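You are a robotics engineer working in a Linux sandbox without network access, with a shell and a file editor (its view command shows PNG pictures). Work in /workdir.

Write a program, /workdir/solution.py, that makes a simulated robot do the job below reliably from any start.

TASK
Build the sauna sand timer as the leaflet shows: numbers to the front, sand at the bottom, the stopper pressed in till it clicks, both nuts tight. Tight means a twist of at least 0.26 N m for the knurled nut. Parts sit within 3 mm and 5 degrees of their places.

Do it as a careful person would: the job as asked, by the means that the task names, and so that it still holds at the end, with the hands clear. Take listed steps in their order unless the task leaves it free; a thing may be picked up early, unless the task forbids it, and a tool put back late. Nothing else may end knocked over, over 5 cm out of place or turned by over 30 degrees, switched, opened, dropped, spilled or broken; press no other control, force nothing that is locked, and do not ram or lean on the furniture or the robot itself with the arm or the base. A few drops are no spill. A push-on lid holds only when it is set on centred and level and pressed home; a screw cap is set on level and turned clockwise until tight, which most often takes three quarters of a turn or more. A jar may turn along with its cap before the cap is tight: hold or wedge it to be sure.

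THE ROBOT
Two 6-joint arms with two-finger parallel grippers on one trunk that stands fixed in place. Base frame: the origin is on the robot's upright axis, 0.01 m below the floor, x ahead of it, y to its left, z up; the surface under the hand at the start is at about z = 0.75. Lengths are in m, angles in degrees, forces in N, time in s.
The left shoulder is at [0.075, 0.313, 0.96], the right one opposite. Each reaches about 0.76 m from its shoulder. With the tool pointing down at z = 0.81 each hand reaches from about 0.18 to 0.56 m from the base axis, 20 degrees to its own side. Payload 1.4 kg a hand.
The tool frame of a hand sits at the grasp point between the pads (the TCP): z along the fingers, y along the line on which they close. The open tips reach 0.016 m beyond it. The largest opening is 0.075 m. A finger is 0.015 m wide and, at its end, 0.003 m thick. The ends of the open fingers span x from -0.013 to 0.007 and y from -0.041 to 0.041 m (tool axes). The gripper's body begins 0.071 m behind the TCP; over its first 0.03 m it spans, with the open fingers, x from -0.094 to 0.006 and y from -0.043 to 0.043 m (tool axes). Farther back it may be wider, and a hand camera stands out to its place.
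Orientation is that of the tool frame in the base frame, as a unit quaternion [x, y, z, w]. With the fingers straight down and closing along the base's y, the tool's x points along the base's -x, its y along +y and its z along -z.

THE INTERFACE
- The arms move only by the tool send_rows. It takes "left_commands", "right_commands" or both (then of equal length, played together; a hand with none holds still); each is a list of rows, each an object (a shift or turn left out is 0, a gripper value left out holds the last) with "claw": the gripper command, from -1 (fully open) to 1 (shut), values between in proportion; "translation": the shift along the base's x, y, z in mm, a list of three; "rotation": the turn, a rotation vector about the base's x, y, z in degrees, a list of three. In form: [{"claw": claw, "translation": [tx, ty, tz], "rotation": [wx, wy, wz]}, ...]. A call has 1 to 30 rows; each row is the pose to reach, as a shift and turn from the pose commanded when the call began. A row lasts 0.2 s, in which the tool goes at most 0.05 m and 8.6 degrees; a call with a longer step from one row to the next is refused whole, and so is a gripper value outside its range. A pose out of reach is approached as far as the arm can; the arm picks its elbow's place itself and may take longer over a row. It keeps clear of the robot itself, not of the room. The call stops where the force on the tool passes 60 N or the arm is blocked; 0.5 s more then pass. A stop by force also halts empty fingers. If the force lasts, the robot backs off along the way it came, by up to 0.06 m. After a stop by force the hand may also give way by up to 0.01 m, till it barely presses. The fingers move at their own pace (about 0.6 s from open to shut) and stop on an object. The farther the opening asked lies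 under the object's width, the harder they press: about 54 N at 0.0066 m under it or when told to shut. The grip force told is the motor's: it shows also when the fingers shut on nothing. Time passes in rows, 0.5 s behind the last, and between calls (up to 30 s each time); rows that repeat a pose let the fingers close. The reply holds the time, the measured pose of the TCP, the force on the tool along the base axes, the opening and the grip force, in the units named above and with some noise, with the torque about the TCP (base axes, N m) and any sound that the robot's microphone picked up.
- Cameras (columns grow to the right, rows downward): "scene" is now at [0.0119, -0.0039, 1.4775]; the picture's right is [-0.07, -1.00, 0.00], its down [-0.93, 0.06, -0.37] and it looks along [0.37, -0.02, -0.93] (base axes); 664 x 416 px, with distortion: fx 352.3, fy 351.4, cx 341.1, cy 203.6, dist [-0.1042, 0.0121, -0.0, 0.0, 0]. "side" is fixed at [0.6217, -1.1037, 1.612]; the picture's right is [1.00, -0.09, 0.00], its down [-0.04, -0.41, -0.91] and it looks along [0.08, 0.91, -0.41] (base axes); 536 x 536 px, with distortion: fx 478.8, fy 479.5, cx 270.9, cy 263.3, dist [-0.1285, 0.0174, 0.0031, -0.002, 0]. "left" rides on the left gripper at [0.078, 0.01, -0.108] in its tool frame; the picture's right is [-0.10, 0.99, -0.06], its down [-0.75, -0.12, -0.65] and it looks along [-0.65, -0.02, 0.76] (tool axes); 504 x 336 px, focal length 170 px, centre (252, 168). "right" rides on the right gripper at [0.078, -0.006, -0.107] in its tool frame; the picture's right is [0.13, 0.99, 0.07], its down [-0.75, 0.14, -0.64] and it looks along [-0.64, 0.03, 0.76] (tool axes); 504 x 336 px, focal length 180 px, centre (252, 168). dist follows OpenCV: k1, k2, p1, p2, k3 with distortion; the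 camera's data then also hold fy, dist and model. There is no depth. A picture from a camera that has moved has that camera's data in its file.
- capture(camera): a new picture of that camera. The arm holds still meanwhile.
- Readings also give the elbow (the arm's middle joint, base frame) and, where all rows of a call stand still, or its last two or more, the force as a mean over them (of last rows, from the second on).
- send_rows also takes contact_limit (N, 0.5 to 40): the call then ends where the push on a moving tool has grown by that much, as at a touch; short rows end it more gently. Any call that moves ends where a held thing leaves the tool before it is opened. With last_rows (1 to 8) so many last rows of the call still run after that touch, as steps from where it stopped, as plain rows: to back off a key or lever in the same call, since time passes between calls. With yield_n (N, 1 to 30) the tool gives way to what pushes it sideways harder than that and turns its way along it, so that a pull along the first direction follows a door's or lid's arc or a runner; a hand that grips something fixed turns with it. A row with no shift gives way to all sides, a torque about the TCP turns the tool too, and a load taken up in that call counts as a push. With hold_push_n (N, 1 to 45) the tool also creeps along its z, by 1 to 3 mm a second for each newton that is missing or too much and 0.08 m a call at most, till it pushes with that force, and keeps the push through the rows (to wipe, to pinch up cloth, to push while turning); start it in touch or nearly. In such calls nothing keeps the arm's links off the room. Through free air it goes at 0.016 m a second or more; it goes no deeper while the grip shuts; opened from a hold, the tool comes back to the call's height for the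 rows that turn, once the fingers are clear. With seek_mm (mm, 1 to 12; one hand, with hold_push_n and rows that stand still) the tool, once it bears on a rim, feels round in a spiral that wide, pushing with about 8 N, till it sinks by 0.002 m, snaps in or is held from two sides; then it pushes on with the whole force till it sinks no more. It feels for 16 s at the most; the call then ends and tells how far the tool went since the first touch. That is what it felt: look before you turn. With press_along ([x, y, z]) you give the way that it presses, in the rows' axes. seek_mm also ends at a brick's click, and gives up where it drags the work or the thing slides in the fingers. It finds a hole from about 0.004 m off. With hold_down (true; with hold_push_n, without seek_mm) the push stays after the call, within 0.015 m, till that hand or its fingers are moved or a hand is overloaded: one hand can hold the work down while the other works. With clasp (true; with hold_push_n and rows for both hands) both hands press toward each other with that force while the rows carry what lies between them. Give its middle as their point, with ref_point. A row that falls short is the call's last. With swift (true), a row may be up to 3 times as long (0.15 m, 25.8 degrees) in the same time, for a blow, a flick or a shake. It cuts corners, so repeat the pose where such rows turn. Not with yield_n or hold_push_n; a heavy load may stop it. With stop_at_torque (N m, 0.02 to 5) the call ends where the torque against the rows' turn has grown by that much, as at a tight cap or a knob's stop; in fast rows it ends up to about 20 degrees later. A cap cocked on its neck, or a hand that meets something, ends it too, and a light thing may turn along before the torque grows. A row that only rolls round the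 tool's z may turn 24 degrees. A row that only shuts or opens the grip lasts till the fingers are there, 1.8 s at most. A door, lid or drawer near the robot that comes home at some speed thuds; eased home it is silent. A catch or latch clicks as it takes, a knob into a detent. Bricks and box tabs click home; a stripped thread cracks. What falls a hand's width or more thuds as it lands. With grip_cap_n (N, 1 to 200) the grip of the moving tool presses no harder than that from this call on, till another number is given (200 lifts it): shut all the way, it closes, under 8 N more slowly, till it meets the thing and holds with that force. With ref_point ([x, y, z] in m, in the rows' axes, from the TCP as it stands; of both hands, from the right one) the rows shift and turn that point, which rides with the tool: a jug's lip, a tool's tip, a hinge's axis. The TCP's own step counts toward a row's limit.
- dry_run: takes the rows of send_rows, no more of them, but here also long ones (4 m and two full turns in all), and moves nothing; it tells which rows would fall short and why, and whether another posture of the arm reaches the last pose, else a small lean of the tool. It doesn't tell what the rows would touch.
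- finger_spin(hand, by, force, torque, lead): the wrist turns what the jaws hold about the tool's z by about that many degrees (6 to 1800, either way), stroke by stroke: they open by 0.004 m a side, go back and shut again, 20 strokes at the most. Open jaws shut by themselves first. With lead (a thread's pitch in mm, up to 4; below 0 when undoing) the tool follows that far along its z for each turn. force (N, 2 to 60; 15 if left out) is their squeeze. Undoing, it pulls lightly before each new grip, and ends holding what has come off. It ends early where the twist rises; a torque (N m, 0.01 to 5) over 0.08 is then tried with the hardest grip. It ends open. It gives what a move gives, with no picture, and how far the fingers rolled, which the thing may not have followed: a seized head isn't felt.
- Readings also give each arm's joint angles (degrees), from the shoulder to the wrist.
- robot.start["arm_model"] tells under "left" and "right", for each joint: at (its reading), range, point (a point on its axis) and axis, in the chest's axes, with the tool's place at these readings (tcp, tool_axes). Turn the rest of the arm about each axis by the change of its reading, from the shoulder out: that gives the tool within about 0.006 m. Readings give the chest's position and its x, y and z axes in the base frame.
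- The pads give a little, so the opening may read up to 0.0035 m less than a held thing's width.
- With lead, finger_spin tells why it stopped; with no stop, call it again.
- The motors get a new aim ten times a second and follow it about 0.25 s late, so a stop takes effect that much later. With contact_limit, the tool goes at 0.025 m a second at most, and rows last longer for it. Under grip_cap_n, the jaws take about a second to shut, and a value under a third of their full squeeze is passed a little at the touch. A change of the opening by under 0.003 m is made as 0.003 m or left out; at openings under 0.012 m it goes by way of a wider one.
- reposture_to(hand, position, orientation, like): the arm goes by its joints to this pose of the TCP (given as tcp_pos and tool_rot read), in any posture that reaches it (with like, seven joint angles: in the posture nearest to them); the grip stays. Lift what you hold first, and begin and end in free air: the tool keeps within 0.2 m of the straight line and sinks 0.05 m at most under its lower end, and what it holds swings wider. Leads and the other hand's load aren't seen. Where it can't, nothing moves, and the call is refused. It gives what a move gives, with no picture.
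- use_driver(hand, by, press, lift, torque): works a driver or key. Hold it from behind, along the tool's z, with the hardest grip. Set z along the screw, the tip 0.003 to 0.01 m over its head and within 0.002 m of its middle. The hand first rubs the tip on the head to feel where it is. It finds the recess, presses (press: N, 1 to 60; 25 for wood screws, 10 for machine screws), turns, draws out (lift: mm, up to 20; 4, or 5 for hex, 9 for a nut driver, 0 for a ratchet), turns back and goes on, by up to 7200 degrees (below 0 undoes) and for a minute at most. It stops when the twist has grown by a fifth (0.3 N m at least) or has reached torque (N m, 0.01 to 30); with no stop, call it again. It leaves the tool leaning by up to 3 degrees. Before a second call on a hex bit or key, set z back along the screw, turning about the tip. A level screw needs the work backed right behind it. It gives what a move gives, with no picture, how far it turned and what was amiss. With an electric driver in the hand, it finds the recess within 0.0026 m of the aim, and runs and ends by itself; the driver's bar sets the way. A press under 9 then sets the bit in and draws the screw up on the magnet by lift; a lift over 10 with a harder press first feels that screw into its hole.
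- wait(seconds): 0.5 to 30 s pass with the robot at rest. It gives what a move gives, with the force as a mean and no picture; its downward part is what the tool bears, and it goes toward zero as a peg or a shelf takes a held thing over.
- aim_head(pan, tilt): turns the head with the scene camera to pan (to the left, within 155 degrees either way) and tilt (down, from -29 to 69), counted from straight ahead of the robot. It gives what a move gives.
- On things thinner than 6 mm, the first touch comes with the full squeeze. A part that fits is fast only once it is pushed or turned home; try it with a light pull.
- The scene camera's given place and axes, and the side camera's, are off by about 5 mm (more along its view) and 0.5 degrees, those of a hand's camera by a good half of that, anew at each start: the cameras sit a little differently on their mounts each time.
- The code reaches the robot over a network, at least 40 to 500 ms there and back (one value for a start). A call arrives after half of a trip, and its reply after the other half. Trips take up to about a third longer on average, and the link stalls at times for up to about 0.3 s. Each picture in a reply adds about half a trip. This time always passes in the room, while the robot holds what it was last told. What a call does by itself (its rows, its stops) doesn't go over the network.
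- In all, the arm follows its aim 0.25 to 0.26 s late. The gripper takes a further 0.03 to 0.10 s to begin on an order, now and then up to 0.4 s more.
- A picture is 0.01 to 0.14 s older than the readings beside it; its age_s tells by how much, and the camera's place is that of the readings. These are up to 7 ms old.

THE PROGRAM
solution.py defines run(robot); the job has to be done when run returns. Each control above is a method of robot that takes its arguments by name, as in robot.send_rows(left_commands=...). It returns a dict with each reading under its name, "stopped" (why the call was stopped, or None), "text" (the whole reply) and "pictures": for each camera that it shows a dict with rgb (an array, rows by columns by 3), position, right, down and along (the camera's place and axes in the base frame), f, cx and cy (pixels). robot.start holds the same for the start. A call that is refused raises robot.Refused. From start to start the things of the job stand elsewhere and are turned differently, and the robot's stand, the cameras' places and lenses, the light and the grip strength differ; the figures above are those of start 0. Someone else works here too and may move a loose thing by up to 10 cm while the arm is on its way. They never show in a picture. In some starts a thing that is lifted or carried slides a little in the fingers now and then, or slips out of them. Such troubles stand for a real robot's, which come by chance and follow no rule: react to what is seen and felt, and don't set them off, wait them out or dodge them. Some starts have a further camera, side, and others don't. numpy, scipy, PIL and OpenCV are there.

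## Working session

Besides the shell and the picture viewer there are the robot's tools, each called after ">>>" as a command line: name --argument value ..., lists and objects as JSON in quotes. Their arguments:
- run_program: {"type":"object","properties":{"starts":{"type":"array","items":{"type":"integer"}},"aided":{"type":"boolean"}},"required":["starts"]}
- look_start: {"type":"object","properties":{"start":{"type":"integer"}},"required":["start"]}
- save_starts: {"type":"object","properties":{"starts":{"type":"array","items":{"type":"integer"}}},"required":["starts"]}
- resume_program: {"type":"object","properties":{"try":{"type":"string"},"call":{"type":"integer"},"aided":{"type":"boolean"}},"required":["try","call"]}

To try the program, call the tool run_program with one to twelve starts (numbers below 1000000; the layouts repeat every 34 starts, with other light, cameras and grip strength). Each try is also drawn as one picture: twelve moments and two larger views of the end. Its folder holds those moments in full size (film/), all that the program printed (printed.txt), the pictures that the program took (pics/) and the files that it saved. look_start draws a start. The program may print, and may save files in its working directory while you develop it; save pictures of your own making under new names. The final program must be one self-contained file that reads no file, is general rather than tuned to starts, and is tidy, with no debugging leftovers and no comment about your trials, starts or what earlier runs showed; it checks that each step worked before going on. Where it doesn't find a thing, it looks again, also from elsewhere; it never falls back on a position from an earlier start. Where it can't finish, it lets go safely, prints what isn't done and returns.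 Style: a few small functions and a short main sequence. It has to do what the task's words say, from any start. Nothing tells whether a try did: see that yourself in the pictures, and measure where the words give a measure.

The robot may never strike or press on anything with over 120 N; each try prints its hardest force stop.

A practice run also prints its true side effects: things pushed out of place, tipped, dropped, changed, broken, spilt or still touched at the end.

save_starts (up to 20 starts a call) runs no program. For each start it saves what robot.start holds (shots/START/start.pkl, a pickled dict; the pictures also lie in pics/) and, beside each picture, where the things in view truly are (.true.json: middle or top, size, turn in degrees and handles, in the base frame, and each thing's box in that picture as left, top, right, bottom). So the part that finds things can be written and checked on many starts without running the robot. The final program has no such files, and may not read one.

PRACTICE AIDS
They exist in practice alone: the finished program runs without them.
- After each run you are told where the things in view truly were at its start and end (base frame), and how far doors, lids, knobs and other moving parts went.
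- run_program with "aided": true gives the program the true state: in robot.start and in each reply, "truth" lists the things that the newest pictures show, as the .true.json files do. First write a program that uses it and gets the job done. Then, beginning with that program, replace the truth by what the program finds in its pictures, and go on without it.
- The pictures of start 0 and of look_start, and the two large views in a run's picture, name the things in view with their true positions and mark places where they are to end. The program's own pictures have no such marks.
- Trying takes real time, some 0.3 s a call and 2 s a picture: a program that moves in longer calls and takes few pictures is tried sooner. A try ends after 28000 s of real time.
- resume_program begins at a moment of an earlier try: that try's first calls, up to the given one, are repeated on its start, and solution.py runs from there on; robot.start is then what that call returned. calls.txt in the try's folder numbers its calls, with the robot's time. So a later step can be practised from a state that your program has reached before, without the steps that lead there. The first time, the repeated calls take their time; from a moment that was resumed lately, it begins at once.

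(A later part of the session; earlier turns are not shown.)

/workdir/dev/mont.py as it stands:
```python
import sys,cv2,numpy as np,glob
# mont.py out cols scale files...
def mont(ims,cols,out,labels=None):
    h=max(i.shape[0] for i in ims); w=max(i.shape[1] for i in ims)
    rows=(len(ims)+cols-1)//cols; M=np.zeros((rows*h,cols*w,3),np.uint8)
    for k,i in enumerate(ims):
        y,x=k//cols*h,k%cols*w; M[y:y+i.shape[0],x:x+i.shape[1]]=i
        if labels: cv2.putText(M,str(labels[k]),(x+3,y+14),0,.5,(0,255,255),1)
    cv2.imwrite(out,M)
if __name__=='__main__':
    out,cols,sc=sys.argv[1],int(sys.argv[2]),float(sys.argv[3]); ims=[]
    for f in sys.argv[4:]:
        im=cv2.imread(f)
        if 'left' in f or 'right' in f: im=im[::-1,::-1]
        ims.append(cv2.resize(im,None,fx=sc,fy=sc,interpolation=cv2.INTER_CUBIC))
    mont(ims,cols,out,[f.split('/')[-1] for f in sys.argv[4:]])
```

```bash
cd /workdir; cat src/55_find.py src/70_survey.py; cat dev/dbg.py; cat dev/build.py; cat dev/ed.py; cat dev/brief.sh; cat dev/t_plan.py; cat dev/lib.py
```

```text
# ---------------------------------------------------------------- finding things in pictures

# Red over green, blue over green and brightness, as logarithms and against the mat: mean and spread.
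COLOURS = {
    "scale": ((0.28, -0.3, 0.1), (0.16, 0.33, 0.6)),
    "glass": ((0.62, -0.3, -0.2), (0.18, 0.3, 0.5)),
    "spindle": ((0.35, -0.5, 0.1), (0.12, 0.3, 0.5)),
    "crossbar": ((0.45, -0.27, -0.3), (0.15, 0.2, 0.5)),
    "stopper": ((0.13, 0.02, -0.95), (0.1, 0.12, 0.45)),
    "washer": ((0.11, 0.0, 0.5), (0.07, 0.1, 0.45)),
    "nut": ((0.3, -0.85, 0.0), (0.12, 0.3, 0.5)),
}
# How well the outline of a part matches at the least where it really is.
CLEAR = {"scale": 0.4, "glass": 0.22, "spindle": 0.4, "crossbar": 0.45, "stopper": 0.55, "washer": 0.45,
         "nut": 0.45, "base": 0.45}


def kind(name):
    return name.split()[0]


def grid(half_x, half_y, step):
    x, y = (np.arange(-(half // step), half // step + 1) * step for half in (half_x, half_y))
    return np.stack(np.meshgrid(x, y, [0.0]), -1).reshape(-1, 3)


def shown(model, picture, name, points):
    """The pixels of those points, given in a thing's frame, that the picture shows."""
    camera, points = model.camera_frame(picture)[0], carry(model.where(name), points)
    seen = carry(inverse(camera), points)
    uv = picture.project(seen)
    return uv[picture.shows(uv) & (seen[:, 2] > 0) & ~model.hidden(camera[:3, 3], points)]


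def edge_lengths(model, pictures, name):
    """How much of a thing's outline the pictures bear out, and how much of it should show."""
    found = expected = 0
    for o in model.outlines(pictures, [name]):
        shares = 1 / np.exp(-0.5 * ((o.uv[:, None] - o.uv) ** 2).sum(2) / 1.5 ** 2).sum(1)
        found, expected = found + shares @ o.picture.match(o.uv, o.normals), expected + shares.sum()
    return found, expected


def sighting(model, pictures, name):
    """How well a thing's edges show where it is thought to be; NaN if it is out of sight."""
    found, expected = edge_lengths(model, pictures, name)
    return found / expected if expected > 4 else np.nan


def is_seen(model, pictures, name):
    return sighting(model, pictures, name) > CLEAR[kind(name)]


def find_mat(model, picture):
    """A camera's first fit, which may start far off: by the mat's colour, then by its edges."""
    rough, step = model.copy(), 0
    for blurs in ((14, 8, 4, 2), (6, 4, 2, 1.5), (4, 3, 2, 1.5)):
        step = step + rough.search([picture], ["mat"], Picture.mat_edge, blurs)
        rough.shift(model.values, step)
        rough.spread = rough.spread / 5
    names = [name for name in KIT if name in model.values]
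    model.fit([picture], names, step=step + rough.search([picture], names))


def align(model, picture, unsure=()):
    """Fits the model to all that the picture shows, but for things that are no longer there."""
    names = [name for name in KIT if name in model.values and name not in unsure]
    names += [name for name, (hand, _) in FINGERS.items() if hand == picture.camera]
    step, trial = model.search([picture], names), model.copy()
    trial.shift(model.values, step)
    there = [o.name for o in trial.outlines([picture], names) if picture.match(o.uv, o.normals, 1.0).mean() > 0.15]
    if there:
        model.fit([picture], there, step=step)
    mat = shown(model, picture, "board", grid(0.32, 0.135, 0.015))
    if len(mat) > 50:
        model.mat_tint[picture.camera] = np.median(sample(picture.tint, mat), 0)


def refit(model, pictures, name, doubts):
    """A copy of the model with a thing that may have shifted by so much fitted anew."""
    trial = model.copy()
    trial.unsettle(name, doubts)
    trial.fit(pictures, [name], step=trial.search(pictures, [name]))
    return trial


def likeness(model, picture, name):
    """Per pixel, from 0 to 1, how like the part's colour it is, where no other thing accounts for that."""
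    mean, spread = np.array(COLOURS[kind(name)], np.float32)
    like = np.exp(-0.5 * (((picture.tint - model.mat_tint[picture.camera] - mean) / spread) ** 2).sum(2))
    unexplained, camera = np.ones_like(like), inverse(model.camera_frame(picture)[0])
    for other in set(KIT) & set(model.values) - {name, "board"}:
        T = camera @ model.where(other)
        for corners, _ in KIT[other].solids:
            seen = carry(T, corners * model.size)
            if seen[:, 2].min() > 0.03:
                cv2.fillConvexPoly(unexplained, cv2.convexHull(picture.project(seen).round().astype(np.int32)), 0.3)
    return like * unexplained


def resting_doubt(name):
    """How far a part that stands on the board may be from a first guess."""
    return doubt(*{"scale": (3, 1, 2, 5), "glass": (3, 1, 0.5, 0), "crossbar": (3, 2, 3, 5),
                   "washer": (3, 0.5, 0.5, 0)}.get(kind(name), (3, 0.1, 0.1, 0)))


def resting_poses(name, fallen=False):
    """The ways in which a part can rest on the mat."""
    shape = KIT[name]
    yaws = [turn(2, a * DEG) for a in range(-88, 272, 8)]
    if not fallen:
        return yaws[:23] if name in ("scale", "crossbar") else [np.eye(4)]
    lying = pose((0, shape.middle[2], shape.points[:, 1].max())) @ turn(0, np.pi / 2)
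    return [pose(2 * shape.middle) @ turn(0, np.pi)] + [yaw @ lying for yaw in yaws]


def candidates(model, picture, name, rests, near, within):
    """The poses on the board near a point that suit the part's colour and outline, the best first."""
    shape, size, like = KIT[name], model.size, likeness(model, picture, name)
    board = inverse(model.camera_frame(picture)[0]) @ model.where("board")
    filling = shape.filling[np.random.default_rng(0).permutation(len(shape.filling))[:20]] * size
    tiles, shifts, found = grid(within + 0.016, within + 0.016, 0.032), grid(0.0165, 0.0165, 0.002), []
    for tile in tiles[np.linalg.norm(tiles, axis=1) < within + 0.022] + near:
        uv = picture.project(carry(board, tile + shifts + UP * carry(rests[0], filling)[:, 2].mean()))
        if (sample(like, uv) * picture.shows(uv) > 0.3).sum() < 10:
            continue
        for rest in rests:
            T, moves = board @ pose(tile) @ rest, (shifts @ board[:3, :3].T)[:, None]
            colour = sample(like, picture.project(carry(T, filling) + moves)).mean(1)
            kept = np.flatnonzero(colour > 0.2)
            outline = model.outline(picture, name, T, most=60) if len(kept) else None
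            if outline and len(outline.uv) > 8:
                uv = picture.project(carry(T, outline.points * size) + moves[kept])
                scores = (picture.match(uv, outline.normals, 0.7) * picture.shows(uv)).mean(1) + colour[kept] / 2
                best = kept[scores.argmax()]
                found.append((scores.max(), colour[best], pose(tile + shifts[best]) @ rest))
    return [(colour, T) for _, colour, T in sorted(found, key=lambda f: -f[0])]


def locate(model, picture, name, near, within, fallen=False):
    """Looks for a part within some distance of a point of the board. Says if it was found."""
    trials = []
    for colour, T in candidates(model, picture, name, resting_poses(name, fallen), near, within)[:6]:
        trial = model.copy()
        trial.put(name, T, np.zeros(6), "board")
        trial.unsettle(name, doubt(3, 1, 1, 5) if fallen else resting_doubt(name))
        trial.fit([picture], [name], (1.4, 1.0, 0.7))
        if is_seen(trial, [picture], name):
            trials.append((sighting(trial, [picture], name) + colour / 2, trial))
    if trials:
        model.adopt(max(trials, key=lambda t: t[0])[1])
    return bool(trials)


# ---------------------------------------------------------------- the first look round

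# Where on the board the kit keeps each part (mm), and how far from there to look first.
HOMES = {
    "glass": ((*GLASS_HOLDER, 2), 10), "scale": ((*SCALE_HOLDER, 1), 45), "crossbar": ((245, 97, 8), 45),
    "washer 1": ((*WASHER_PEGS[0], 8), 10), "washer 2": ((*WASHER_PEGS[1], 8), 10),
    "spindle 1": ((*SPINDLE_PEGS[1], 0), 45), "spindle 2": ((*SPINDLE_PEGS[0], 0), 45),
    "stopper": ((140, -40, 0), 80), "nut 1": ((260, -85, 0), 110), "nut 2": ((260, -85, 0), 110),
}


def find_board(rig):
    """Finds the board and the base with the head camera, and leaves the head turned to them."""
    for pan, tilt in ((5, 55), (25, 50), (-20, 50), (5, 40)):
        rig.take_in(rig.robot.aim_head(pan=pan, tilt=tilt))
        model, picture = rig.model.copy(), rig.picture("scene")
        ahead = turn(2, pan * DEG) @ pose((0.47, 0, 0.752)) @ turn(2, -np.pi / 2)
        model.put("board", ahead, doubt(80, 8, 0, 10))
        model.put("base", pose(np.array((*JIG, 0)) * MM * model.size), doubt(1.5, 0, 0, 0.5), "board")
        find_mat(model, picture)
        if is_seen(model, [picture], "base"):
            align(model, picture)
            rig.model.adopt(model)
            return picture
    raise Trouble("the kit is nowhere to be seen")


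def calibrate(rig, hand):
    """Learns how a hand and its camera really sit, from a few views of the board."""
    model = rig.model
    for index, (x, y, z, yaw, pitch) in enumerate(((200, -60, 230, 25, 70), (130, -30, 190, 55, 50),
                                                   (240, 0, 180, -5, 60))):
        view = tool_pose(np.array((-x * SIDE[hand], y, z)) * MM, (90 - yaw * SIDE[hand]) * DEG, pitch * DEG)
        rig.travel(hand, model.where("board") @ view)
        picture = rig.picture(hand)
        if index == 0:
            fingers = [name for name in FINGERS if name.startswith(hand)]
            model.fit([picture], fingers, step=model.search([picture], fingers))
            find_mat(model, picture)
        align(model, picture)


def survey(rig):
    for hand in HANDS:
        rig.drive(hand, route(rig.model, hand, PARKED[hand], PARKED[hand][2, 3]))
    picture = find_board(rig)
    for name, (home, within) in HOMES.items():
        near = np.array(home) * MM * rig.model.size
        if not locate(rig.model, picture, name, near, within * MM):
            rig.model.put(name, pose(near), doubt(2, 0.5, 0.5, 2), "board")
    for hand in ("right", "left"):
        calibrate(rig, hand)



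# ---- practice harness
import pickle, time, traceback, base64, zlib, os
np.set_printoptions(precision=2, suppress=True, linewidth=200)
_LOG = []; _TXT = open('log.txt', 'w')
def say(*a): print(f'[{_Spy.calls}]', *[round(float(x), 2) if isinstance(x, (float, np.floating)) else '(' + ' '.join(f'{v:.1f}' for v in x.ravel()) + ')' if isinstance(x, np.ndarray) else x for x in a], file=_TXT, flush=True)
_T0 = time.time(); _TROUBLES = [0]; _SC = [0]
class _Spy:
    calls = 0
    def __init__(s, robot): s.r = robot; s.start = robot.start; s.Refused = robot.Refused
    def __getattr__(s, n):
        def f(**kw):
            if time.time() - _T0 > 60 * globals().get('MINUTES', 45) or _TROUBLES[0] > globals().get('TROUBLES', 2): raise RuntimeError('cap')
            o = getattr(s.r, n)(**kw); _Spy.calls += 1
            if n == 'capture' and o.get('truth'):
                for t in o['truth']:
                    if t['name'] == 'minute scale' and _RIG[0].model.parents.get('scale') == 'base' and _SC[-1] != (t['centre'], t['tilt']): _SC.append((t['centre'], t['tilt'])); say('TRUE scale', *_SC[-1])
            _LOG.append(('call', _Spy.calls, n, kw, dict(o)))
            if n != 'capture':
                extra = [l for l in o['text'].split('\n') if not l.startswith(('clock', 'left_', 'right_', 'chest', 'head pan', 'left joints', 'right joints', 'truth'))]
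                if extra: say('TEXT', extra)
            return o
        return f
_RIG = [None]
def snap(tag):
    rig = _RIG[0]; d = {k: v for k, v in vars(rig).items() if k not in ('robot', 'model', 'reply')}
    _LOG.append(('snap', _Spy.calls, tag, copy.deepcopy(vars(rig.model)), copy.deepcopy(d)))
_send = Rig.send
def _s(self, *a, **k):
    snap('send'); return _send(self, *a, **k)
Rig.send = _s
_pic = Rig.picture
def _p(self, *a, **k):
    snap('pic'); return _pic(self, *a, **k)
Rig.picture = _p
_init = Rig.__init__
def _i(self, robot):
    _init(self, robot); _RIG[0] = self
    if _STATE:
        _Spy.calls, m, d = pickle.loads(zlib.decompress(base64.b64decode(_STATE))); vars(self.model).update(m); vars(self).update(d); self.take_in(robot.start)
Rig.__init__ = _i
def _trace(name):
    g = globals()[name]
    def f(*a, **k):
        args = [x for x in a if isinstance(x, str)]; t = time.process_time(); snap(name + ' ' + ' '.join(args)); say('>', name, *args, *([f'{(time.time() - _T0) / 60:.1f} min'] if name in ('mount', 'tighten') else [])); _TROUBLES[0] += name == 'back_off'
        try: r = g(*a, **k)
        except Trouble as e: say('!', name, *args, e); raise
        if isinstance(r, (bool, np.bool_)): say('<', name, *args, r)
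        return r
    globals()[name] = f
for _n in _TRACE:
    if _n in globals(): _trace(_n)
_run = run
def run(robot):
    _LOG.append(('call', 0, 'start', {}, dict(robot.start)))
    try: _run(_Spy(robot))
    except Exception: say(traceback.format_exc()); print(traceback.format_exc()[-200:])
    finally:
        snap('end'); say('cpu', round(time.process_time())); pickle.dump(_LOG, open('log.pkl', 'wb'))
# build.py [final] | [extra.py] [resume RUN CALL]
import sys,glob,pickle,zlib,base64,re
a=sys.argv[1:]; s=''.join(open(f).read() for f in sorted(glob.glob('/workdir/src/*.py')))
if 'final' in a:
    s=re.sub(r'^ *say\(.*\n','',s,flags=re.M).rstrip()+'\n'
else:
    for f in a:
        if f.endswith('.py'): s+='\n'+open(f).read()
    st=''
    if 'resume' in a:
        run,c=a[a.index('resume')+1:][:2]; L=pickle.load(open(f'/workdir/runs/{run}/log.pkl','rb'))
        e=[x for x in L if x[0]=='snap' and x[1]==int(c) and x[2] not in('send','pic')] or [x for x in L if x[0]=='snap' and x[1]==int(c)]
        st=base64.b64encode(zlib.compress(pickle.dumps((e[-1][1],e[-1][3],e[-1][4])))).decode(); print('state',e[-1][2])
    s+=f'\n_STATE={st!r}\n_TRACE="survey mount take insert press_stopper tighten search_for read_scale confirm set_down locate back_off".split()\n'+open('/workdir/dev/dbg.py').read()
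open('/workdir/solution.py','w').write(s); compile(s,'s','exec')
def sub(f,a,b):
    f='/workdir/src/'+[x for x in __import__('os').listdir('/workdir/src') if f in x][0] if '/' not in f else f
    s=open(f).read(); assert s.count(a)==1,(f,s.count(a),a); open(f,'w').write(s.replace(a,b))
def redef(f,start,end,new):
    "replaces from the text `start` up to (not including) the text `end`"
    f='/workdir/src/'+[x for x in __import__('os').listdir('/workdir/src') if f in x][0]
    s=open(f).read(); assert s.count(start)==1,(f,s.count(start),start); i=s.index(start); j=s.index(end,i+1) if end else len(s); open(f,'w').write(s[:i]+new+s[j:])
for s in "$@"; do d=$(ls -d /workdir/runs/*_start$s | tail -1); echo == $d; grep -v -e locate -e confirm -e sight -e settle -e 'lower' -e ' off ' -e '> watch' -e '> take' -e held -e '^ ' -e calibrate -e '> insert' -e width -e '^$' $d/log.txt | cut -c1-170 ; done
from lib import *
import lib
def truth_model(i):
    TT,k=layout(i); m=Model(); m.values['size'][0]=k
    for h in HANDS: m.read(h,PARKED[h],.075); m.put(h+' lens',pose((.078,0,-.108),np.array([[0,1,0],[-.76,0,-.65],[-.65,0,.76]]).T),doubt(1,1,1,1),h)
    m.put('board',TT['board'],doubt(1,1,1,1))
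    for a in('spindle','washer','nut'):
        if (inverse(TT['board'])@TT[a+' 1'])[0,3]**2>(inverse(TT['board'])@TT[a+' 2'])[0,3]**2: TT[a+' 1'],TT[a+' 2']=TT[a+' 2'],TT[a+' 1']
    TT['crossbar'][2,3]=TT['board'][2,3]+.008*k
    for n in list(KIT)[2:]: m.put(n,inverse(TT['board'])@TT[n],doubt(1,1,1,1),'board')
    return m
def pit(T): return round(np.degrees(np.arcsin(-T[2,2])))
if __name__=='__main__':
  lib.say=lambda *a:0
  for i in map(int,sys.argv[1:]):
    m=truth_model(i); t0=time.time(); out=[]
    for n in list(PARTS)[:int(os.environ.get("N",99))]:
        s=n[:2]+':'
        try:
            for leg in range(4):
                g=choose_grip(m,n); s+=f'{g.hand[0]}{g.score*100:.0f}/{pit(g.pose)}'+('w' if n=='crossbar' and g.width<.03 else 'f' if g.width<.006 else '')
                m.put(n,inverse(g.pose),np.zeros(6),g.hand); m.opening[g.hand]=g.width
                if best_spin(m,n,way_in(m,n))[0]>.05: break
                at=inverse(m.where('board'))@choose_stopover(m,n); m.put(n,at,np.zeros(6),'board'); s+=f'>{at[0,3]*1000:.0f},{heading(at)/DEG:.0f}>'
        except Trouble as e: s+='FAIL'
        m.put(n,pose(np.array(PARTS[n].place)*MM*m.size),doubt(1,1,1,1),'base')
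        if n=='stopper': h,T=steepest_pose(m,carry(m.where(n),UP*.023*m.size)); s+=f'[{h[0]}{pit(T)}]'
        if 'nut' in n: h,S=longest_stroke(m,n); s+=f'[{h[0]}{pit(S[0])},{len(S)*6}]'
        out.append(s)
    print(f'{i:2d}',' '.join(out),f'{time.time()-t0:.0f}s',flush=True)
import sys; sys.path.insert(0,'/workdir/dev')
from u import *
import time
say=print
for _f in sorted(glob.glob('/workdir/src/*.py')): exec(compile(open(_f).read(),_f,'exec'))
def tpose(o,h): return pose(o[h+'_tcp_pos'],Rotation.from_quat(o[h+'_tool_rot']).as_matrix())
def draw(m,p,names,s=3,box=None):
    im=cv2.resize((255*(p.rgb[...,::-1]/255)**.7).astype(np.uint8),None,fx=s,fy=s,interpolation=cv2.INTER_CUBIC)
    for o in m.outlines([p],names):
        for u in o.uv: cv2.circle(im,tuple((((u+.5)*s-.5)*16).astype(int)),8 if s<4 else 20,(255,0,255),-1,cv2.LINE_AA,4)
    if box is not None:
        c=p.project(carry(inverse(m.camera_frame(p)[0]),box[0]))*s; im=cv2.getRectSubPix(im,box[1],tuple(np.round(c)+.5))
    return im if p.camera=='scene' else im[::-1,::-1].copy()

def rundir(r): return sorted(glob.glob(f'/workdir/runs/{r}'))[-1] if '_' in r else sorted(glob.glob(f'/workdir/runs/*_start{r}'))[-1]
def load(r): return pickle.load(open(rundir(r)+'/log.pkl','rb'))
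def model_of(e):
    m=Model(); vars(m).update(copy.deepcopy(e[3])); return m
def views(L):
    "call number, picture, and the model as it was when the arm next moved"
    for i,e in enumerate(L):
        if e[0]=='call' and e[2]=='capture':
            s=next((x for x in L[i:] if x[0]=='snap' and x[2] in('send','end')),None)
            yield e[1],(lambda e=e:Picture(e[3]['camera'],e[4]['pictures'][e[3]['camera']])),s,e[4].get('truth')
def true_err(m,TT):
    out={}
    for n in KIT:
        c=[T for t,T in TT.items() if kind(t)==kind(n)]
        if n in m.values and c and n not in('board','base'):
            E=m.where(n,'base'); out[n]=min(((E[:3,3]-(inverse(TT['base'])@T)[:3,3])*1000 for T in c),key=np.linalg.norm)
    return out
def rig_at(L,c,tag=None):
    e=[x for x in L if x[0]=='snap' and x[1]==c and (tag is None or x[2].startswith(tag))][-1]
    rig=Rig.__new__(Rig); rig.model=model_of(e); vars(rig).update(copy.deepcopy(e[4])); rig.drive=lambda h,p,**k: print('drive',h,len(p)); return rig
def why(rig,hand,T):
    model,room,load=rig.model,Room(rig.model,hand),rig.load(hand)
    gap=lambda at,l=load: room.gap(lifted(at,-SAG),model.opening[hand],l)
    print('ends',[(e[:3,3],gap(e),gap(e,None)) for e in (model.where(hand),T)])
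    for height in room.floor+np.arange(0.05,0.4,0.04):
        path=route(model,hand,T,height); print(round(height-room.floor,2),[int(1000*gap(model.hand_at(hand,j))) for j in path])
```

```bash
cd /workdir/dev; export OMP_NUM_THREADS=1 OPENBLAS_NUM_THREADS=1; cat u.py; (python t_plan.py $(seq 0 2 33) > /tmp/plan_even.txt 2>&1 &) ; (python t_plan.py $(seq 1 2 33) > /tmp/plan_odd.txt 2>&1 &); sleep 240; cat /tmp/plan_even.txt /tmp/plan_odd.txt
```

```text
import json,pickle,glob,os,numpy as np,cv2,sys
sys.path.insert(0,'/workdir/dev')
from mont import mont
np.set_printoptions(precision=4,suppress=True,linewidth=170)
def truth(i):
    T={}
    for f in glob.glob(f'/workdir/shots/{i}/pics/*.true.json'):
        for t in json.load(open(f))['things']: T[(t['name'],tuple(t['centre']))]=t
    return [T[k] for k in sorted(T)]
def start(i): return pickle.load(open(f'/workdir/shots/{i}/start.pkl','rb'))
def proj(c,P):
    R=np.array([c['right'],c['down'],c['along']]); q=(np.asarray(P)-c['position'])@R.T
    x,y=q[...,0]/q[...,2],q[...,1]/q[...,2]
    if c.get('dist') is not None:
        k1,k2,p1,p2,k3=c['dist']; r=x*x+y*y; g=1+k1*r+k2*r*r+k3*r**3
        x,y=x*g+2*p1*x*y+p2*(r+2*x*x),y*g+p1*(r+2*y*y)+2*p2*x*y
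    return np.stack([c['f']*x+c['cx'],c.get('fy',c['f'])*y+c['cy']],-1)
def crop(f,x,y,w,h,s):
    im=cv2.imread(f) if isinstance(f,str) else f
    if isinstance(f,str) and ('left' in f or 'right' in f): im=im[::-1,::-1]
    M=np.array([[s,0,-s*x],[0,s,-s*y]],float)
    return cv2.warpAffine(np.ascontiguousarray(im),M,(int(w*s),int(h*s)),flags=cv2.INTER_CUBIC)
NM={'minute scale':'scale','sand glass':'glass','timer crossbar':'crossbar','rubber stopper':'stopper','timer base':'base','sand timer kit board':'board','spindle':'spindle #','timer washer':'washer #','knurled nut':'nut #','timer leaflet':'leaflet'}
def _P(p,a):
    T=np.eye(4); T[:3,3]=p; c,s=np.cos(a),np.sin(a); T[:2,:2]=[[c,-s],[s,c]]; return T
def layout(i,things=None):
    "true poses (foot frames) and k; board/base inferred where the truth lacks them"
    TT={};cnt={}
    for t in things or truth(i):
        n=NM.get(t['name'],'other'); cnt[n]=cnt.get(n,0)+1; TT[n.replace('#',str(cnt[n]))]=_P([*t['centre'][:2],t['foot_top_z'][0]],np.radians(t['yaw']))
        if n=='crossbar': k=t['size'][0]/.15
    if 'base' not in TT:
        g=TT['glass'][:2,3]; w=(TT['washer 1']+TT['washer 2'])[:2,3]/2; a=np.arctan2(*(w-g)[::-1])-np.arctan2(-90.5,465)
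        B=_P([*g,TT['nut 1'][2,3]],a)@_P([.19*k,-.0905*k,0],0); TT['board']=B; TT['base']=B@_P([0,.0333*k,0],0)
    else: TT['board']=TT['base']@_P([0,-.0333*k,0],0)
    return TT,k
 0 sc:l39/66f gl:l96/50 sp:l99/50 sp:l99/50 cr:r33/50w st:l100/66[l74] wa:l88/48 wa:r92/54 nu:l92/54[l74,168] nu:r87/48[l50,144] 8s
 2 sc:l88/82 gl:l97/50 sp:l100/50 sp:l97/50 cr:l80/48 st:l99/66[l74] wa:l100/66 wa:l96/60 nu:l99/66[l82,228] nu:l100/66[l82,222] 8s
 4 sc:l28/58>-134,71>r80/18 gl:l96/50 sp:r96/42 sp:l99/50 cr:r42/54w st:r89/48[l58] wa:r84/42 wa:r89/54 nu:l64/48[l50,132] nu:r88/48[r42,114] 21s
 6 sc:l28/58>-134,83>r80/18 gl:l90/42 sp:r97/50 sp:l96/42 cr:r48/54w st:r88/48[r54] wa:r88/48 wa:r89/54 nu:r67/48[l42,114] nu:r87/48[r42,120] 22s
 8 sc:l38/74f gl:l96/50 sp:l99/50 sp:l99/50 cr:r77/48 st:r96/60[l70] wa:r92/54 wa:r100/66 nu:l92/54[l74,168] nu:r99/66[r58,156] 10s
10 sc:l28/50>-234,92>r81/18 gl:l96/50 sp:l94/42 sp:l99/50 cr:r80/48 st:l96/60[l66] wa:r88/48 wa:r100/66 nu:l92/54[l58,150] nu:r96/60[r50,150] 18s
12 sc:l29/50>-143,74>r83/18 gl:l96/50 sp:r93/34 sp:l100/50 cr:r43/50w st:l88/48[l58] wa:r54/42 wa:r88/48 nu:l88/48[l50,144] nu:r82/42[l42,108] 20s
14 sc:l29/58>-151,62>r84/18 gl:l90/42 sp:r99/50 sp:l96/50 cr:r4/42>-100,180>l8/48 st:r96/60[r62] wa:r92/54 wa:r96/60 nu:r90/54[l42,120] nu:r95/60[r50,138] 31s
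16 sc:l28/50>-240,88>r81/18 gl:l96/50 sp:r100/50 sp:l99/50 cr:r96/66 st:r99/66[r74] wa:r100/66 wa:r100/66 nu:r96/66[r74,162] nu:r99/66[r82,222] 25s
18 sc:l28/50>-208,78>r81/18 gl:l96/50 sp:r99/50 sp:l99/50 cr:r82/48 st:l99/66[l66] wa:r92/54 wa:r100/66 nu:l92/54[l66,162] nu:r100/66[r66,156] 18s
20 sc:l71/58f gl:l96/50 sp:l99/50 sp:l99/50 cr:r84/54 st:r92/54[l74] wa:r88/48 wa:r100/66 nu:l96/60[l82,222] nu:r98/66[l58,150] 9s
22 sc:l13/50>-240,90>r83/26 gl:l89/34 sp:r93/42 sp:l93/34 cr:r46/54w st:r91/54[r54] wa:r84/42 wa:r92/54 nu:r82/42[r42,96] nu:r90/54[r50,126] 17s
24 sc:l59/66f gl:l96/50 sp:l99/50 sp:l99/50 cr:r88/54 st:l100/66[l70] wa:r92/54 wa:r100/66 nu:l92/54[l82,180] nu:r100/66[r66,156] 9s
26 sc:l84/66f gl:l96/50 sp:l99/50 sp:l99/50 cr:r83/48 st:l100/66[l74] wa:l89/54 wa:r99/66 nu:l96/60[l82,228] nu:r98/66[l66,150] 9s
28 sc:l62/42 gl:l96/50 sp:r99/50 sp:l100/50 cr:r81/54 st:l99/66[r70] wa:r96/60 wa:r100/66 nu:r94/60[l66,156] nu:r97/66[r82,174] 9s
 1 sc:l28/50>-204,90>r81/26 gl:l90/42 sp:r99/50 sp:l96/42 cr:r48/54w st:r92/54[r58] wa:r88/48 wa:r96/60 nu:r86/48[l42,114] nu:r91/54[r50,126] 22s
 3 sc:l20/50>-195,-100>l56/66 gl:l98/50 sp:l99/50 sp:l100/50 cr:l32/48 st:l92/60[l66] wa:l86/48 wa:r88/48 nu:l92/60[l58,150] nu:l92/54[l42,138] 22s
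 5 sc:l29/58>-131,83>r82/18 gl:l96/50 sp:r96/42 sp:l100/50 cr:r9/48>-50,-30>l25/48 st:l90/54[l58] wa:r81/42 wa:r91/54 nu:r78/42[l50,132] nu:r90/54[r42,126] 33s
 7 sc:l29/58>-155,77>r82/18 gl:l91/42 sp:r96/50 sp:l96/42 cr:r1/54w st:r88/48[r54] wa:r82/48 wa:r91/54 nu:r82/42[l42,114] nu:r87/48[r42,126] 26s
 9 sc:l29/66>-142,66>r83/18 gl:l96/50 sp:r93/34 sp:l100/50 cr:r21/54w st:l88/48[l58] wa:r58/42 wa:r86/48 nu:l88/48[l50,144] nu:r82/42[l34,120] 20s
11 sc:l28/58>-191,72>r81/18 gl:l96/50 sp:r99/50 sp:l99/50 cr:r89/60 st:r99/66[r66] wa:r92/54 wa:r100/66 nu:r91/54[l66,156] nu:r100/66[r74,156] 25s
13 sc:l84/66f gl:l95/50 sp:l94/50 sp:l95/50 cr:l80/48 st:l99/66[l74] wa:l91/54 wa:r91/54 nu:l100/66[l82,222] nu:r90/54[l82,174] 9s
15 sc:l84/66f gl:l96/50 sp:l99/50 sp:l100/50 cr:r24/42 st:l100/66[l74] wa:l89/54 wa:r94/60 nu:l96/60[l82,228] nu:r91/54[l74,162] 12s
17 sc:l27/50>-155,90>r78/18 gl:l92/42 sp:r96/42 sp:l97/50 cr:r51/48 st:r96/60[r62] wa:r89/48 wa:r99/66 nu:r87/48[l42,114] nu:r98/66[r58,150] 20s
19 sc:l28/66>-138,82>r80/18 gl:l97/50 sp:l99/50 sp:l99/50 cr:r40/42 st:l99/66[l74] wa:l92/54 wa:r92/54 nu:l100/66[l82,222] nu:l92/54[l58,162] 20s
21 sc:l28/58>-210,86>r80/26 gl:l97/50 sp:l99/50 sp:l100/50 cr:r84/54 st:l96/60[l66] wa:r88/48 wa:r100/66 nu:l96/60[l50,156] nu:r98/66[r58,150] 19s
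```

```bash
cd /workdir; sed -n '/> mount nut 1/,$p' runs/040_start28/log.txt | grep -v -e locate -e confirm -e sight | cut -c1-150 | head -150
```

```text
[396] > mount nut 1 19.9 min
[401] > take nut 1
[401] grip nut 1 right 0.93 0.93 24.84 60.0
[406]    settle (-2.8 1.1 -2.0) (0.0 0.3 0.2) (-0.2 -0.2 -0.4 0.3 -0.0 0.0)
[410]    settle (-0.1 -0.4 -0.3) (0.2 0.1 -0.1) (-0.0 -0.3 -0.4 0.2 0.1 0.1)
[411] width 24.84 23.8 22.4
[414] held (-0.0 -0.8 0.8) (-0.1 0.6 0.1) at (358.4 -134.4 -97.1)
[414] spin 0.97
[414] > insert nut 1
[414] ! insert nut 1 the right hand has no clear way
[414] > back_off
[415] spin 0.97
[415] > insert nut 1
[416] view 1.77
[418]    settle (-1.6 -1.1 -4.7) (-0.3 0.5 0.2) (0.0 -0.2 -0.4 0.1 0.1 0.1)
[419]    settle (-0.7 -0.5 -1.1) (-0.1 0.1 -0.1) (0.0 -0.2 -0.6 0.2 0.2 0.1)
[422] held (-0.2 -0.6 0.9) (0.2 -0.4 -0.0) at (0.8 -0.7 15.3)
[423]    settle (0.6 0.6 1.3) (0.1 -0.1 -0.0) (0.0 -0.2 -0.4 0.1 0.2 0.1)
[426] held (-0.4 -0.6 1.1) (0.1 -0.6 -0.1) at (-0.5 0.7 12.5)
[427] tap (0.0 0.0 0.0) (-0.2 0.3 2.8) (0.0 -0.2 -0.1) (-1.1 0.5 4.2)
[428] turned (-0.9 0.1 9.0) (0.8 -0.3 1.7)
[429] pull 0.04 (-1.7 -3.2 -3.9)
[430] pull 0.36 (-1.2 -1.5 -4.3)
[435] TRUE scale [0.47, -0.015, 0.814] 5
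[436] placed True (-56.1 -3.1 146.8) (0.3 0.2) base (-0.1 31.3 0.0)
[436] > tighten nut 1 22.2 min
[436] stroke left 150 66.0
[443]  nut True (-56.1 -3.0 146.8)
[444]    settle (-0.5 -0.3 -1.7) (-0.2 -0.1 0.1) (-0.0 0.2 -0.8 0.6 0.1 -0.1)
[445]    settle (0.6 -0.3 1.0) (-0.2 0.0 0.0) (0.0 0.2 -0.5 0.5 0.2 -0.1)
[448]  turned 0.07 (0.3 0.1 -1.1) (-0.0 0.7 0.3)
[452]    settle (0.3 0.7 -0.3) (0.1 0.0 -0.1) (0.1 0.2 -0.6 0.5 0.2 0.1)
[455]  turned 0.06 (-0.5 -0.1 -2.2) (-0.8 -0.3 -0.0)
[460]  nut True (-56.1 -3.0 145.8)
[461]    settle (0.5 0.1 1.9) (-0.2 -0.1 0.2) (0.1 0.3 -0.4 0.4 0.2 -0.0)
[462]    settle (-0.2 -0.3 0.8) (0.0 0.1 0.1) (0.1 0.2 -0.2 0.2 0.2 -0.2)
[465]  turned 0.07 (-3.3 2.7 -2.4) (-0.5 0.1 0.3)
[469]    settle (-0.4 0.6 -1.6) (-0.1 -0.1 -0.2) (0.1 0.4 -0.9 0.8 0.2 -0.0)
[470]    settle (-0.4 -0.0 -0.8) (0.1 0.1 0.1) (0.1 0.4 -0.8 0.7 0.2 -0.1)
[473]  turned 0.07 (-2.0 2.6 -1.6) (-0.6 0.1 -0.1)
[478]  nut True (-56.1 -2.9 144.8)
[479]    settle (0.3 -0.2 -1.1) (0.2 0.0 -0.1) (0.1 0.2 -0.7 0.6 0.1 -0.1)
[482]  turned 0.08 (-3.9 1.2 -1.8) (-0.8 -0.5 0.1)
[486]    settle (0.4 0.2 -0.3) (0.2 0.2 0.1) (0.1 -0.0 -0.3 0.3 0.1 -0.1)
[489]  turned 0.02 (-1.0 0.3 -0.7) (-1.2 -0.4 0.1)
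[494]  nut True (-56.1 -2.9 143.9)
[495]    settle (-0.3 -0.1 1.3) (-0.1 -0.0 -0.0) (0.1 0.1 -0.3 0.3 0.1 -0.1)
[498]  turned 0.08 (-0.6 0.0 -1.3) (-1.3 -1.2 -0.2)
[502]    settle (-0.1 0.6 -1.0) (0.1 -0.0 0.0) (0.1 0.1 -0.6 0.5 0.1 -0.1)
[505]  turned 0.1 (-2.8 1.1 -2.3) (-0.7 -0.3 -0.1)
[510]  nut True (-56.1 -2.9 142.7)
[511]    settle (-0.4 -0.8 -0.5) (-0.1 0.1 0.0) (0.0 0.0 -0.5 0.4 0.2 -0.1)
[514]  turned 0.04 (-0.6 0.0 -0.4) (-0.6 -0.1 0.2)
[518]    settle (0.2 -0.7 2.3) (0.0 -0.2 0.0) (-0.0 0.1 -0.2 0.2 0.1 -0.2)
[519]    settle (0.6 -0.3 -0.4) (-0.1 -0.1 -0.0) (-0.0 0.1 -0.3 0.4 0.1 -0.2)
[522]  turned 0.06 (-2.6 1.1 -2.5) (-0.7 -0.2 -0.7)
[527]  nut True (-56.1 -2.8 141.7)
[528]    settle (-0.8 0.5 -1.9) (0.2 0.2 -0.2) (-0.0 0.1 -0.6 0.5 0.1 -0.1)
[529]    settle (0.9 0.3 2.5) (-0.3 -0.4 0.0) (0.0 0.4 -0.8 0.7 0.1 -0.0)
[530]    settle (0.4 -0.3 0.6) (0.1 -0.0 -0.0) (0.0 0.3 -0.5 0.6 0.1 -0.0)
[533]  turned 0.03 (0.0 0.7 -3.1) (-0.8 -1.1 -0.0)
[537]    settle (-0.7 0.3 -0.4) (-0.1 0.1 0.0) (0.0 0.4 -0.7 0.6 0.2 -0.0)
[540]  turned 0.03 (-1.6 1.4 -1.7) (-0.6 -0.3 0.0)
[545]  nut True (-56.1 -2.8 140.8)
[546]    settle (0.1 0.0 0.1) (0.0 0.3 -0.1) (0.1 0.2 -0.3 0.3 0.3 0.1)
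[549]  turned 0.03 (-0.1 0.8 -2.2) (-0.0 -0.5 0.5)
[553]    settle (-0.1 0.0 0.1) (0.0 -0.3 0.1) (0.0 0.4 -0.6 0.6 0.1 -0.0)
[556]  turned 0.06 (-0.5 0.2 -0.9) (-0.7 -0.0 -0.3)
[561]  nut True (-56.1 -2.8 139.6)
[562]    settle (-0.2 0.4 -1.6) (0.2 0.0 -0.1) (0.0 0.3 -0.8 0.7 0.0 0.0)
[563]    settle (1.0 -0.5 1.6) (-0.0 0.3 0.0) (0.1 -0.1 0.2 0.0 0.1 0.0)
[564]    settle (-1.6 0.8 -4.1) (0.3 0.4 0.0) (0.0 -0.2 -0.2 0.2 0.1 -0.0)
[565]    settle (0.2 0.5 -1.2) (0.0 -0.2 -0.1) (0.1 -0.1 -0.6 0.5 0.1 0.1)
[568]  turned 0.02 (-1.3 0.7 0.9) (-1.0 0.7 -0.1)
[572]    settle (0.7 -0.8 3.3) (-0.3 -0.3 -0.0) (0.1 0.1 -0.4 0.5 0.1 0.1)
[573]    settle (-0.1 0.5 -0.7) (-0.1 0.3 0.2) (0.1 -0.0 -0.3 0.3 0.2 0.0)
[576]  turned 0.03 (-1.7 0.5 -1.8) (-1.7 -0.9 -0.4)
[581]  nut True (-56.2 -2.8 138.7)
[582]    settle (0.4 -1.3 0.1) (-0.1 -0.1 0.0) (0.1 -0.1 -0.2 0.3 0.2 -0.0)
[585] TEXT ['stopped in row 3 (left hand): the torque grew by the amount asked; the commanded pose is now the measured one']
[587]  wind 0.16 0.06 (-1.1 0.4 -0.7)
[588]  wind 0.31 0.06 (-2.9 -0.4 -0.2)
[589]  wind 0.42 0.06 (-2.8 0.0 -3.5)
[590]  wind 0.39 0.06 (-1.3 -0.1 -1.3)
[591]  wind 0.56 0.06 (-3.0 -0.3 -2.3)
[591] wound 16 True 0.56 0.06 138.73
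[594] > mount nut 2 34.3 min
[598] TRUE scale [0.47, -0.016, 0.814] 5
[598] > take nut 2
[598] grip nut 2 right 1.0 1.0 24.85 66.0
[602]    settle (-0.2 -0.6 -3.5) (-0.5 0.6 -0.3) (-0.2 -1.0 0.4 -0.0 -0.5 -0.3)
[606]    settle (-0.3 -0.2 -0.5) (-0.0 0.2 -0.2) (-0.2 -1.1 0.5 -0.1 -0.6 -0.3)
[607] width 24.85 24.0 22.0
[610] held (0.5 -0.3 0.8) (0.1 0.7 -0.1) at (193.3 -103.6 -100.5)
[610] spin 1.0
[610] > insert nut 2
[612] view 1.76
[615]    settle (0.3 -0.1 -7.2) (-0.6 0.2 -0.4) (-0.2 -0.5 -0.6 0.8 -0.5 -0.4)
[616]    settle (1.2 -1.7 -0.2) (0.1 -0.2 0.1) (-0.0 -0.4 -0.8 1.0 -0.4 -0.2)
[618] TRUE scale [0.47, -0.017, 0.814] 4
[619] held (-0.4 -0.2 1.1) (-0.1 -0.1 0.0) at (0.7 2.5 16.7)
[620]    settle (0.2 0.2 3.1) (-0.1 -0.1 0.1) (-0.0 -0.4 -0.3 0.6 -0.5 -0.2)
[621]    settle (-0.2 -0.2 -0.5) (0.1 -0.1 -0.2) (-0.0 -0.3 -0.6 0.8 -0.5 -0.3)
[624] held (-0.4 -0.2 0.9) (0.2 -0.3 -0.1) at (0.2 0.3 11.1)
[625] tap (0.0 0.0 0.0) (0.5 0.4 2.3) (0.1 -0.2 0.0) (0.7 -0.5 2.7)
[626] turned (0.0 1.2 8.1) (-1.0 -0.2 3.9)
[627] pull 0.79 (-1.5 -0.7 -4.8)
[633] placed True (55.9 -2.4 147.0) (-0.1 0.2) base (0.8 31.2 0.0)
[633] > tighten nut 2 36.6 min
[633] stroke right 168 82.0
[639]  nut True (55.9 -2.3 146.8)
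[640]    settle (1.7 -1.0 -3.8) (-0.0 -0.3 -0.1) (0.1 0.1 -0.9 1.1 -0.2 0.0)
[641]    settle (0.2 0.6 -0.7) (-0.1 -0.1 -0.0) (0.1 0.1 -1.0 1.2 -0.2 -0.0)
[643] TEXT ['stopped in row 5 (right hand): the torque grew by the amount asked; the commanded pose is now the measured one']
[645]  wind 0.02 0.06 (0.0 0.1 -0.8)
[646]  wind 0.03 0.06 (-1.3 -1.6 -2.1)
[647]  wind 0.03 0.06 (0.2 -0.7 -1.3)
[648]  wind 0.01 0.06 (-1.0 -1.0 -2.7)
[649]  wind 0.07 0.06 (-0.6 -1.3 -0.7)
[650]  wind 0.03 0.06 (-1.1 -1.3 -2.3)
[651]  wind 0.03 0.06 (-1.0 -1.0 -1.8)
[652]  wind 0.03 0.06 (-0.8 -0.4 -0.9)
[653]  wind 0.03 0.06 (-0.9 -2.2 -1.7)
[654]  wind 0.03 0.06 (-0.7 -1.6 -2.4)
[655]  wind 0.05 0.06 (-1.4 -1.2 -2.2)
[656]  wind 0.03 0.06 (-2.0 -1.1 -1.8)
[657]  wind 0.05 0.06 (0.1 -1.0 -0.7)
[658]  wind 0.04 0.06 (-2.1 -2.1 -1.6)
[658] Traceback (most recent call last):
  File "solution.py", line 1790, in tighten
    rig.follow(hand, [foot() @ T @ offset for T in stroke], stop_at_torque=0.2)
    ~~~~~~~~~~^^^^^^^^^^^^^^^^^^^^^^^^^^^^^^^^^^^^^^^^^^^^^^^^^^^^^^^^^^^^^^^^^
  File "solution.py", line 1094, in follow
    self.drive(hand, path, **options)
    ~~~~~~~~~~^^^^^^^^^^^^^^^^^^^^^^^
  File "solution.py", line 1088, in drive
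    self.send(hand, [arm_frames(hand, joints)[0] for joints in path], **options)
    ~~~~~~~~~^^^^^^^^^^^^^^^^^^^^^^^^^^^^^^^^^^^^^^^^^^^^^^^^^^^^^^^^^^^^^^^^^^^
  File "solution.py", line 1854, in _s
    snap('send'); return _send(self, *a, **k)
                         ~~~~~^^^^^^^^^^^^^^^
  File "solution.py", line 1084, in send
    raise Trouble(self.reply["stopped"] or f"the {hand} hand fell short")
<run_path>.Trouble: stopped in row 5 (right hand): the torque grew by the amount asked; the commanded pose is now the measured one

During handling of the above exception, another exception occurred:

Traceback (most recent call last):
  File "solution.py", line 1880, in run
    try: _run(_Spy(robot))
```

```bash
cd /workdir; tail -n +16 /tmp/plan_even.txt; tail -n +12 /tmp/plan_odd.txt; grep TRUE runs/040_start28/log.txt | tr '\n' ';'; echo; sed -n '/> mount washer 1/,/> mount nut 1/p' runs/040_start28/log.txt | grep -v -e locate -e confirm -e sight -e settle | cut -c1-120 | head -90
```

```text
30 sc:l84/66f gl:l95/50 sp:l100/50 sp:l96/50 cr:r28/48>-50,-30>l96/66 st:l99/66[l74] wa:l88/48 wa:r88/54 nu:l96/60[l82,222] nu:r87/48[l66,150] 16s
32 sc:l28/50>-152,101>r80/18 gl:l97/50 sp:r97/42 sp:l96/50 cr:r47/54w st:r92/54[r58] wa:r88/48 wa:r96/60 nu:l86/48[l42,114] nu:r95/60[r50,138] 21s
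23 sc:l28/50>-235,105>r80/18 gl:r89/34 sp:r99/50 sp:r94/42 cr:r89/60 st:r96/60[r70] wa:r96/60 wa:r100/66 nu:r94/60[r50,138] nu:r99/66[r74,168] 24s
25 sc:l18/50>-193,88>r80/18 gl:l98/50 sp:l96/42 sp:l99/50 cr:r29/42 st:l92/54[l58] wa:l84/42 wa:r91/54 nu:l91/54[l42,132] nu:r91/54[r42,126] 20s
27 sc:l29/50>-200,81>r82/18 gl:l96/50 sp:l100/50 sp:l99/50 cr:r27/48>-100,0>l78/48 st:l96/60[l66] wa:l84/42 wa:r87/48 nu:l92/54[l66,150] nu:r83/42[l42,132] 26s
[55] TRUE scale [0.472, -0.016, 0.814] 2;[435] TRUE scale [0.47, -0.015, 0.814] 5;[598] TRUE scale [0.47, -0.016, 0.814] 5;[618] TRUE scale [0.47, -0.017, 0.814] 4;
[260] > mount washer 1 12.2 min
[264] > take washer 1
[264] grip washer 1 right 0.96 0.96 22.92 60.0
[273] width 22.92 21.5 16.5
[276] held (0.2 0.5 0.3) (-0.0 0.6 -0.0) at (283.3 -30.4 -87.8)
[276] spin 1.0
[276] > insert washer 1
[278] view 1.63
[283] held (-0.2 0.5 1.0) (-0.3 0.2 0.2) at (-0.4 -0.2 18.6)
[289] held (0.9 0.3 -0.8) (-0.3 0.5 0.1) at (1.1 -1.6 16.6)
[290] tap (0.0 0.0 0.0) (2.1 1.7 4.2) (0.5 -0.5 0.1) (-0.8 -0.6 3.3)
[291] tap (-0.4 0.4 0.0) (2.1 2.5 4.6) (0.7 -0.7 0.1) (1.2 0.9 3.3)
[292] tap (0.1 -0.8 0.0) (0.6 -0.7 4.1) (0.5 -0.4 -0.1) (-0.9 -0.3 3.1)
[293] tap (0.6 0.8 0.0) (2.1 1.4 4.7) (0.6 -0.6 0.1) (0.2 -0.9 1.5)
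[294] tap (-1.1 -0.2 0.0) (-1.0 -0.9 -1.8) (0.2 -0.1 -0.2) (0.3 -0.6 1.0)
[294]    lower (1.0 0.9 -3.0) 6.24 (0.3 -0.6 1.0)
[295]    lower (0.8 0.7 -2.7) 8.92 (0.0 -0.7 2.2)
[296] STUCK (-0.8 -0.6 2.5) (-0.4 -0.7 5.1)
[297] tap (1.0 -0.7 0.0) (4.0 2.0 4.8) (1.0 -0.9 0.1) (1.2 0.6 3.2)
[301] held (0.4 0.3 -0.2) (-0.3 0.9 0.1) at (0.3 -0.0 17.3)
[306] held (1.0 0.4 -1.0) (-0.2 1.2 0.1) at (0.7 -0.7 16.2)
[307] tap (-0.0 0.0 0.0) (-0.2 -0.9 3.8) (-0.1 -0.1 -0.2) (-0.5 -1.4 4.2)
[308] tap (-0.3 -0.5 0.0) (2.6 1.7 4.2) (0.5 -0.7 0.1) (1.2 1.4 3.4)
[309] tap (0.7 0.3 0.0) (2.3 1.2 4.1) (0.4 -0.6 -0.1) (0.5 0.3 1.6)
[310] tap (-0.9 0.4 0.0) (1.3 2.2 4.0) (0.3 -0.5 0.0) (0.0 -0.7 2.3)
[311] tap (0.5 -1.0 0.0) (0.3 -0.8 4.0) (-0.1 -0.3 -0.2) (-0.8 -1.1 3.7)
[312] tap (0.4 1.2 0.0) (1.5 2.6 4.3) (0.5 -0.4 0.1) (0.2 0.1 2.2)
[316] held (-0.2 0.5 0.6) (-0.2 1.6 0.1) at (-0.5 1.0 18.6)
[320] held (0.8 0.4 -0.8) (-0.4 2.0 0.2) at (0.8 -1.7 16.5)
[321] tap (-0.0 -0.0 0.0) (1.6 1.4 4.3) (0.1 -0.4 0.0) (0.3 1.3 0.5)
[322] tap (0.7 -0.2 0.0) (2.5 2.1 4.2) (0.2 -0.4 -0.0) (0.6 -1.2 1.4)
[323] tap (-0.6 0.8 0.0) (1.5 2.7 4.5) (0.2 -0.6 0.1) (-0.6 0.2 1.9)
[324] tap (-0.2 -1.2 0.0) (2.3 0.5 4.3) (0.2 -0.6 0.0) (0.1 -0.1 0.7)
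[325] tap (1.1 0.9 0.0) (2.8 2.2 4.1) (0.3 -0.7 0.1) (1.2 -0.1 1.8)
[326] tap (-1.6 0.1 0.0) (0.8 2.1 4.3) (0.1 -0.5 0.0) (0.2 -0.4 1.8)
[330] held (-0.6 0.6 1.0) (-0.4 2.8 0.2) at (-0.6 2.2 20.4)
[335] held (0.6 0.3 -0.7) (-0.4 3.0 0.2) at (1.6 -1.5 16.3)
[336] tap (0.0 -0.0 0.0) (1.9 2.7 4.3) (0.6 -0.7 0.2) (0.6 2.0 2.7)
[337] tap (-0.0 0.8 0.0) (2.7 4.3 4.1) (0.8 -1.0 -0.0) (-1.2 0.3 1.8)
[338] tap (-0.8 -0.9 0.0) (-0.3 -0.3 3.3) (-0.1 -0.2 0.0) (-0.8 -1.0 2.6)
[339] tap (1.5 0.2 0.0) (3.6 2.1 3.9) (0.6 -0.9 0.0) (0.7 0.3 1.5)
[340] tap (-1.4 1.0 0.0) (0.7 2.9 4.1) (0.6 -0.6 0.0) (0.0 0.5 2.8)
[341] tap (0.4 -1.9 0.0) (-0.2 -0.9 3.2) (0.3 -0.2 0.1) (-1.3 -1.1 1.8)
[345] held (-0.3 0.5 0.5) (-0.3 3.3 0.2) at (-0.8 0.7 19.9)
[349] held (0.6 0.4 -0.8) (-0.4 3.3 0.2) at (0.9 -1.4 15.9)
[350] tap (0.0 0.0 0.0) (0.8 0.6 3.9) (0.4 -0.5 0.1) (0.9 -0.6 3.5)
[351] tap (-1.0 -0.3 0.0) (0.1 0.0 3.5) (0.2 0.0 -0.2) (-0.4 -0.7 2.9)
[352] tap (1.3 -0.6 0.0) (3.1 0.7 3.9) (0.6 -0.4 -0.0) (-0.2 0.7 2.1)
[353] tap (-0.7 1.6 0.0) (-0.4 2.7 4.0) (0.4 -0.4 0.0) (0.0 0.4 0.4)
[354] tap (-0.7 -1.9 0.0) (-0.4 -1.1 0.0) (0.0 -0.0 -0.0) (0.0 0.0 1.3)
[354]    lower (0.4 1.1 -4.9) 7.73 (0.0 0.0 1.3)
[355]    lower (-0.0 0.8 -2.1) 8.93 (-0.4 0.0 2.7)
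[356]    lower (0.0 0.6 -1.9) 10.82 (-1.1 -1.1 2.7)
[357] STUCK (-0.0 -0.6 1.9) (0.5 -0.4 4.2)
[362] placed True (-55.5 -3.1 135.5) (1.1 -0.4) base (-0.4 31.7 0.0)
[362] > mount washer 2 18.4 min
[367] > take washer 2
[367] grip washer 2 right 1.0 1.0 22.93 66.0
[375] width 22.93 22.0 16.2
[378] held (0.2 0.4 0.5) (0.0 0.5 -0.0) at (242.4 -29.7 -86.9)
[378] spin 1.0
[378] > insert washer 2
[379] view 1.63
[385] held (-0.3 0.3 1.4) (0.4 0.9 -0.2) at (-1.6 1.4 20.2)
[389] held (-0.1 0.3 1.1) (0.3 0.9 -0.1) at (0.7 -0.8 15.0)
[390] tap (0.0 0.0 0.0) (0.3 -0.4 0.7) (0.1 -0.2 0.2) (0.5 -0.4 -0.1)
[390]    lower (-0.3 0.4 -5.6) 7.76 (0.5 -0.4 -0.1)
[391]    lower (-0.2 0.3 -0.5) 6.76 (-0.7 0.3 -0.1)
[396] placed True (56.4 -3.1 134.2) (0.4 -0.6) base (0.0 31.6 0.0)
[396] > mount nut 1 19.9 min
```

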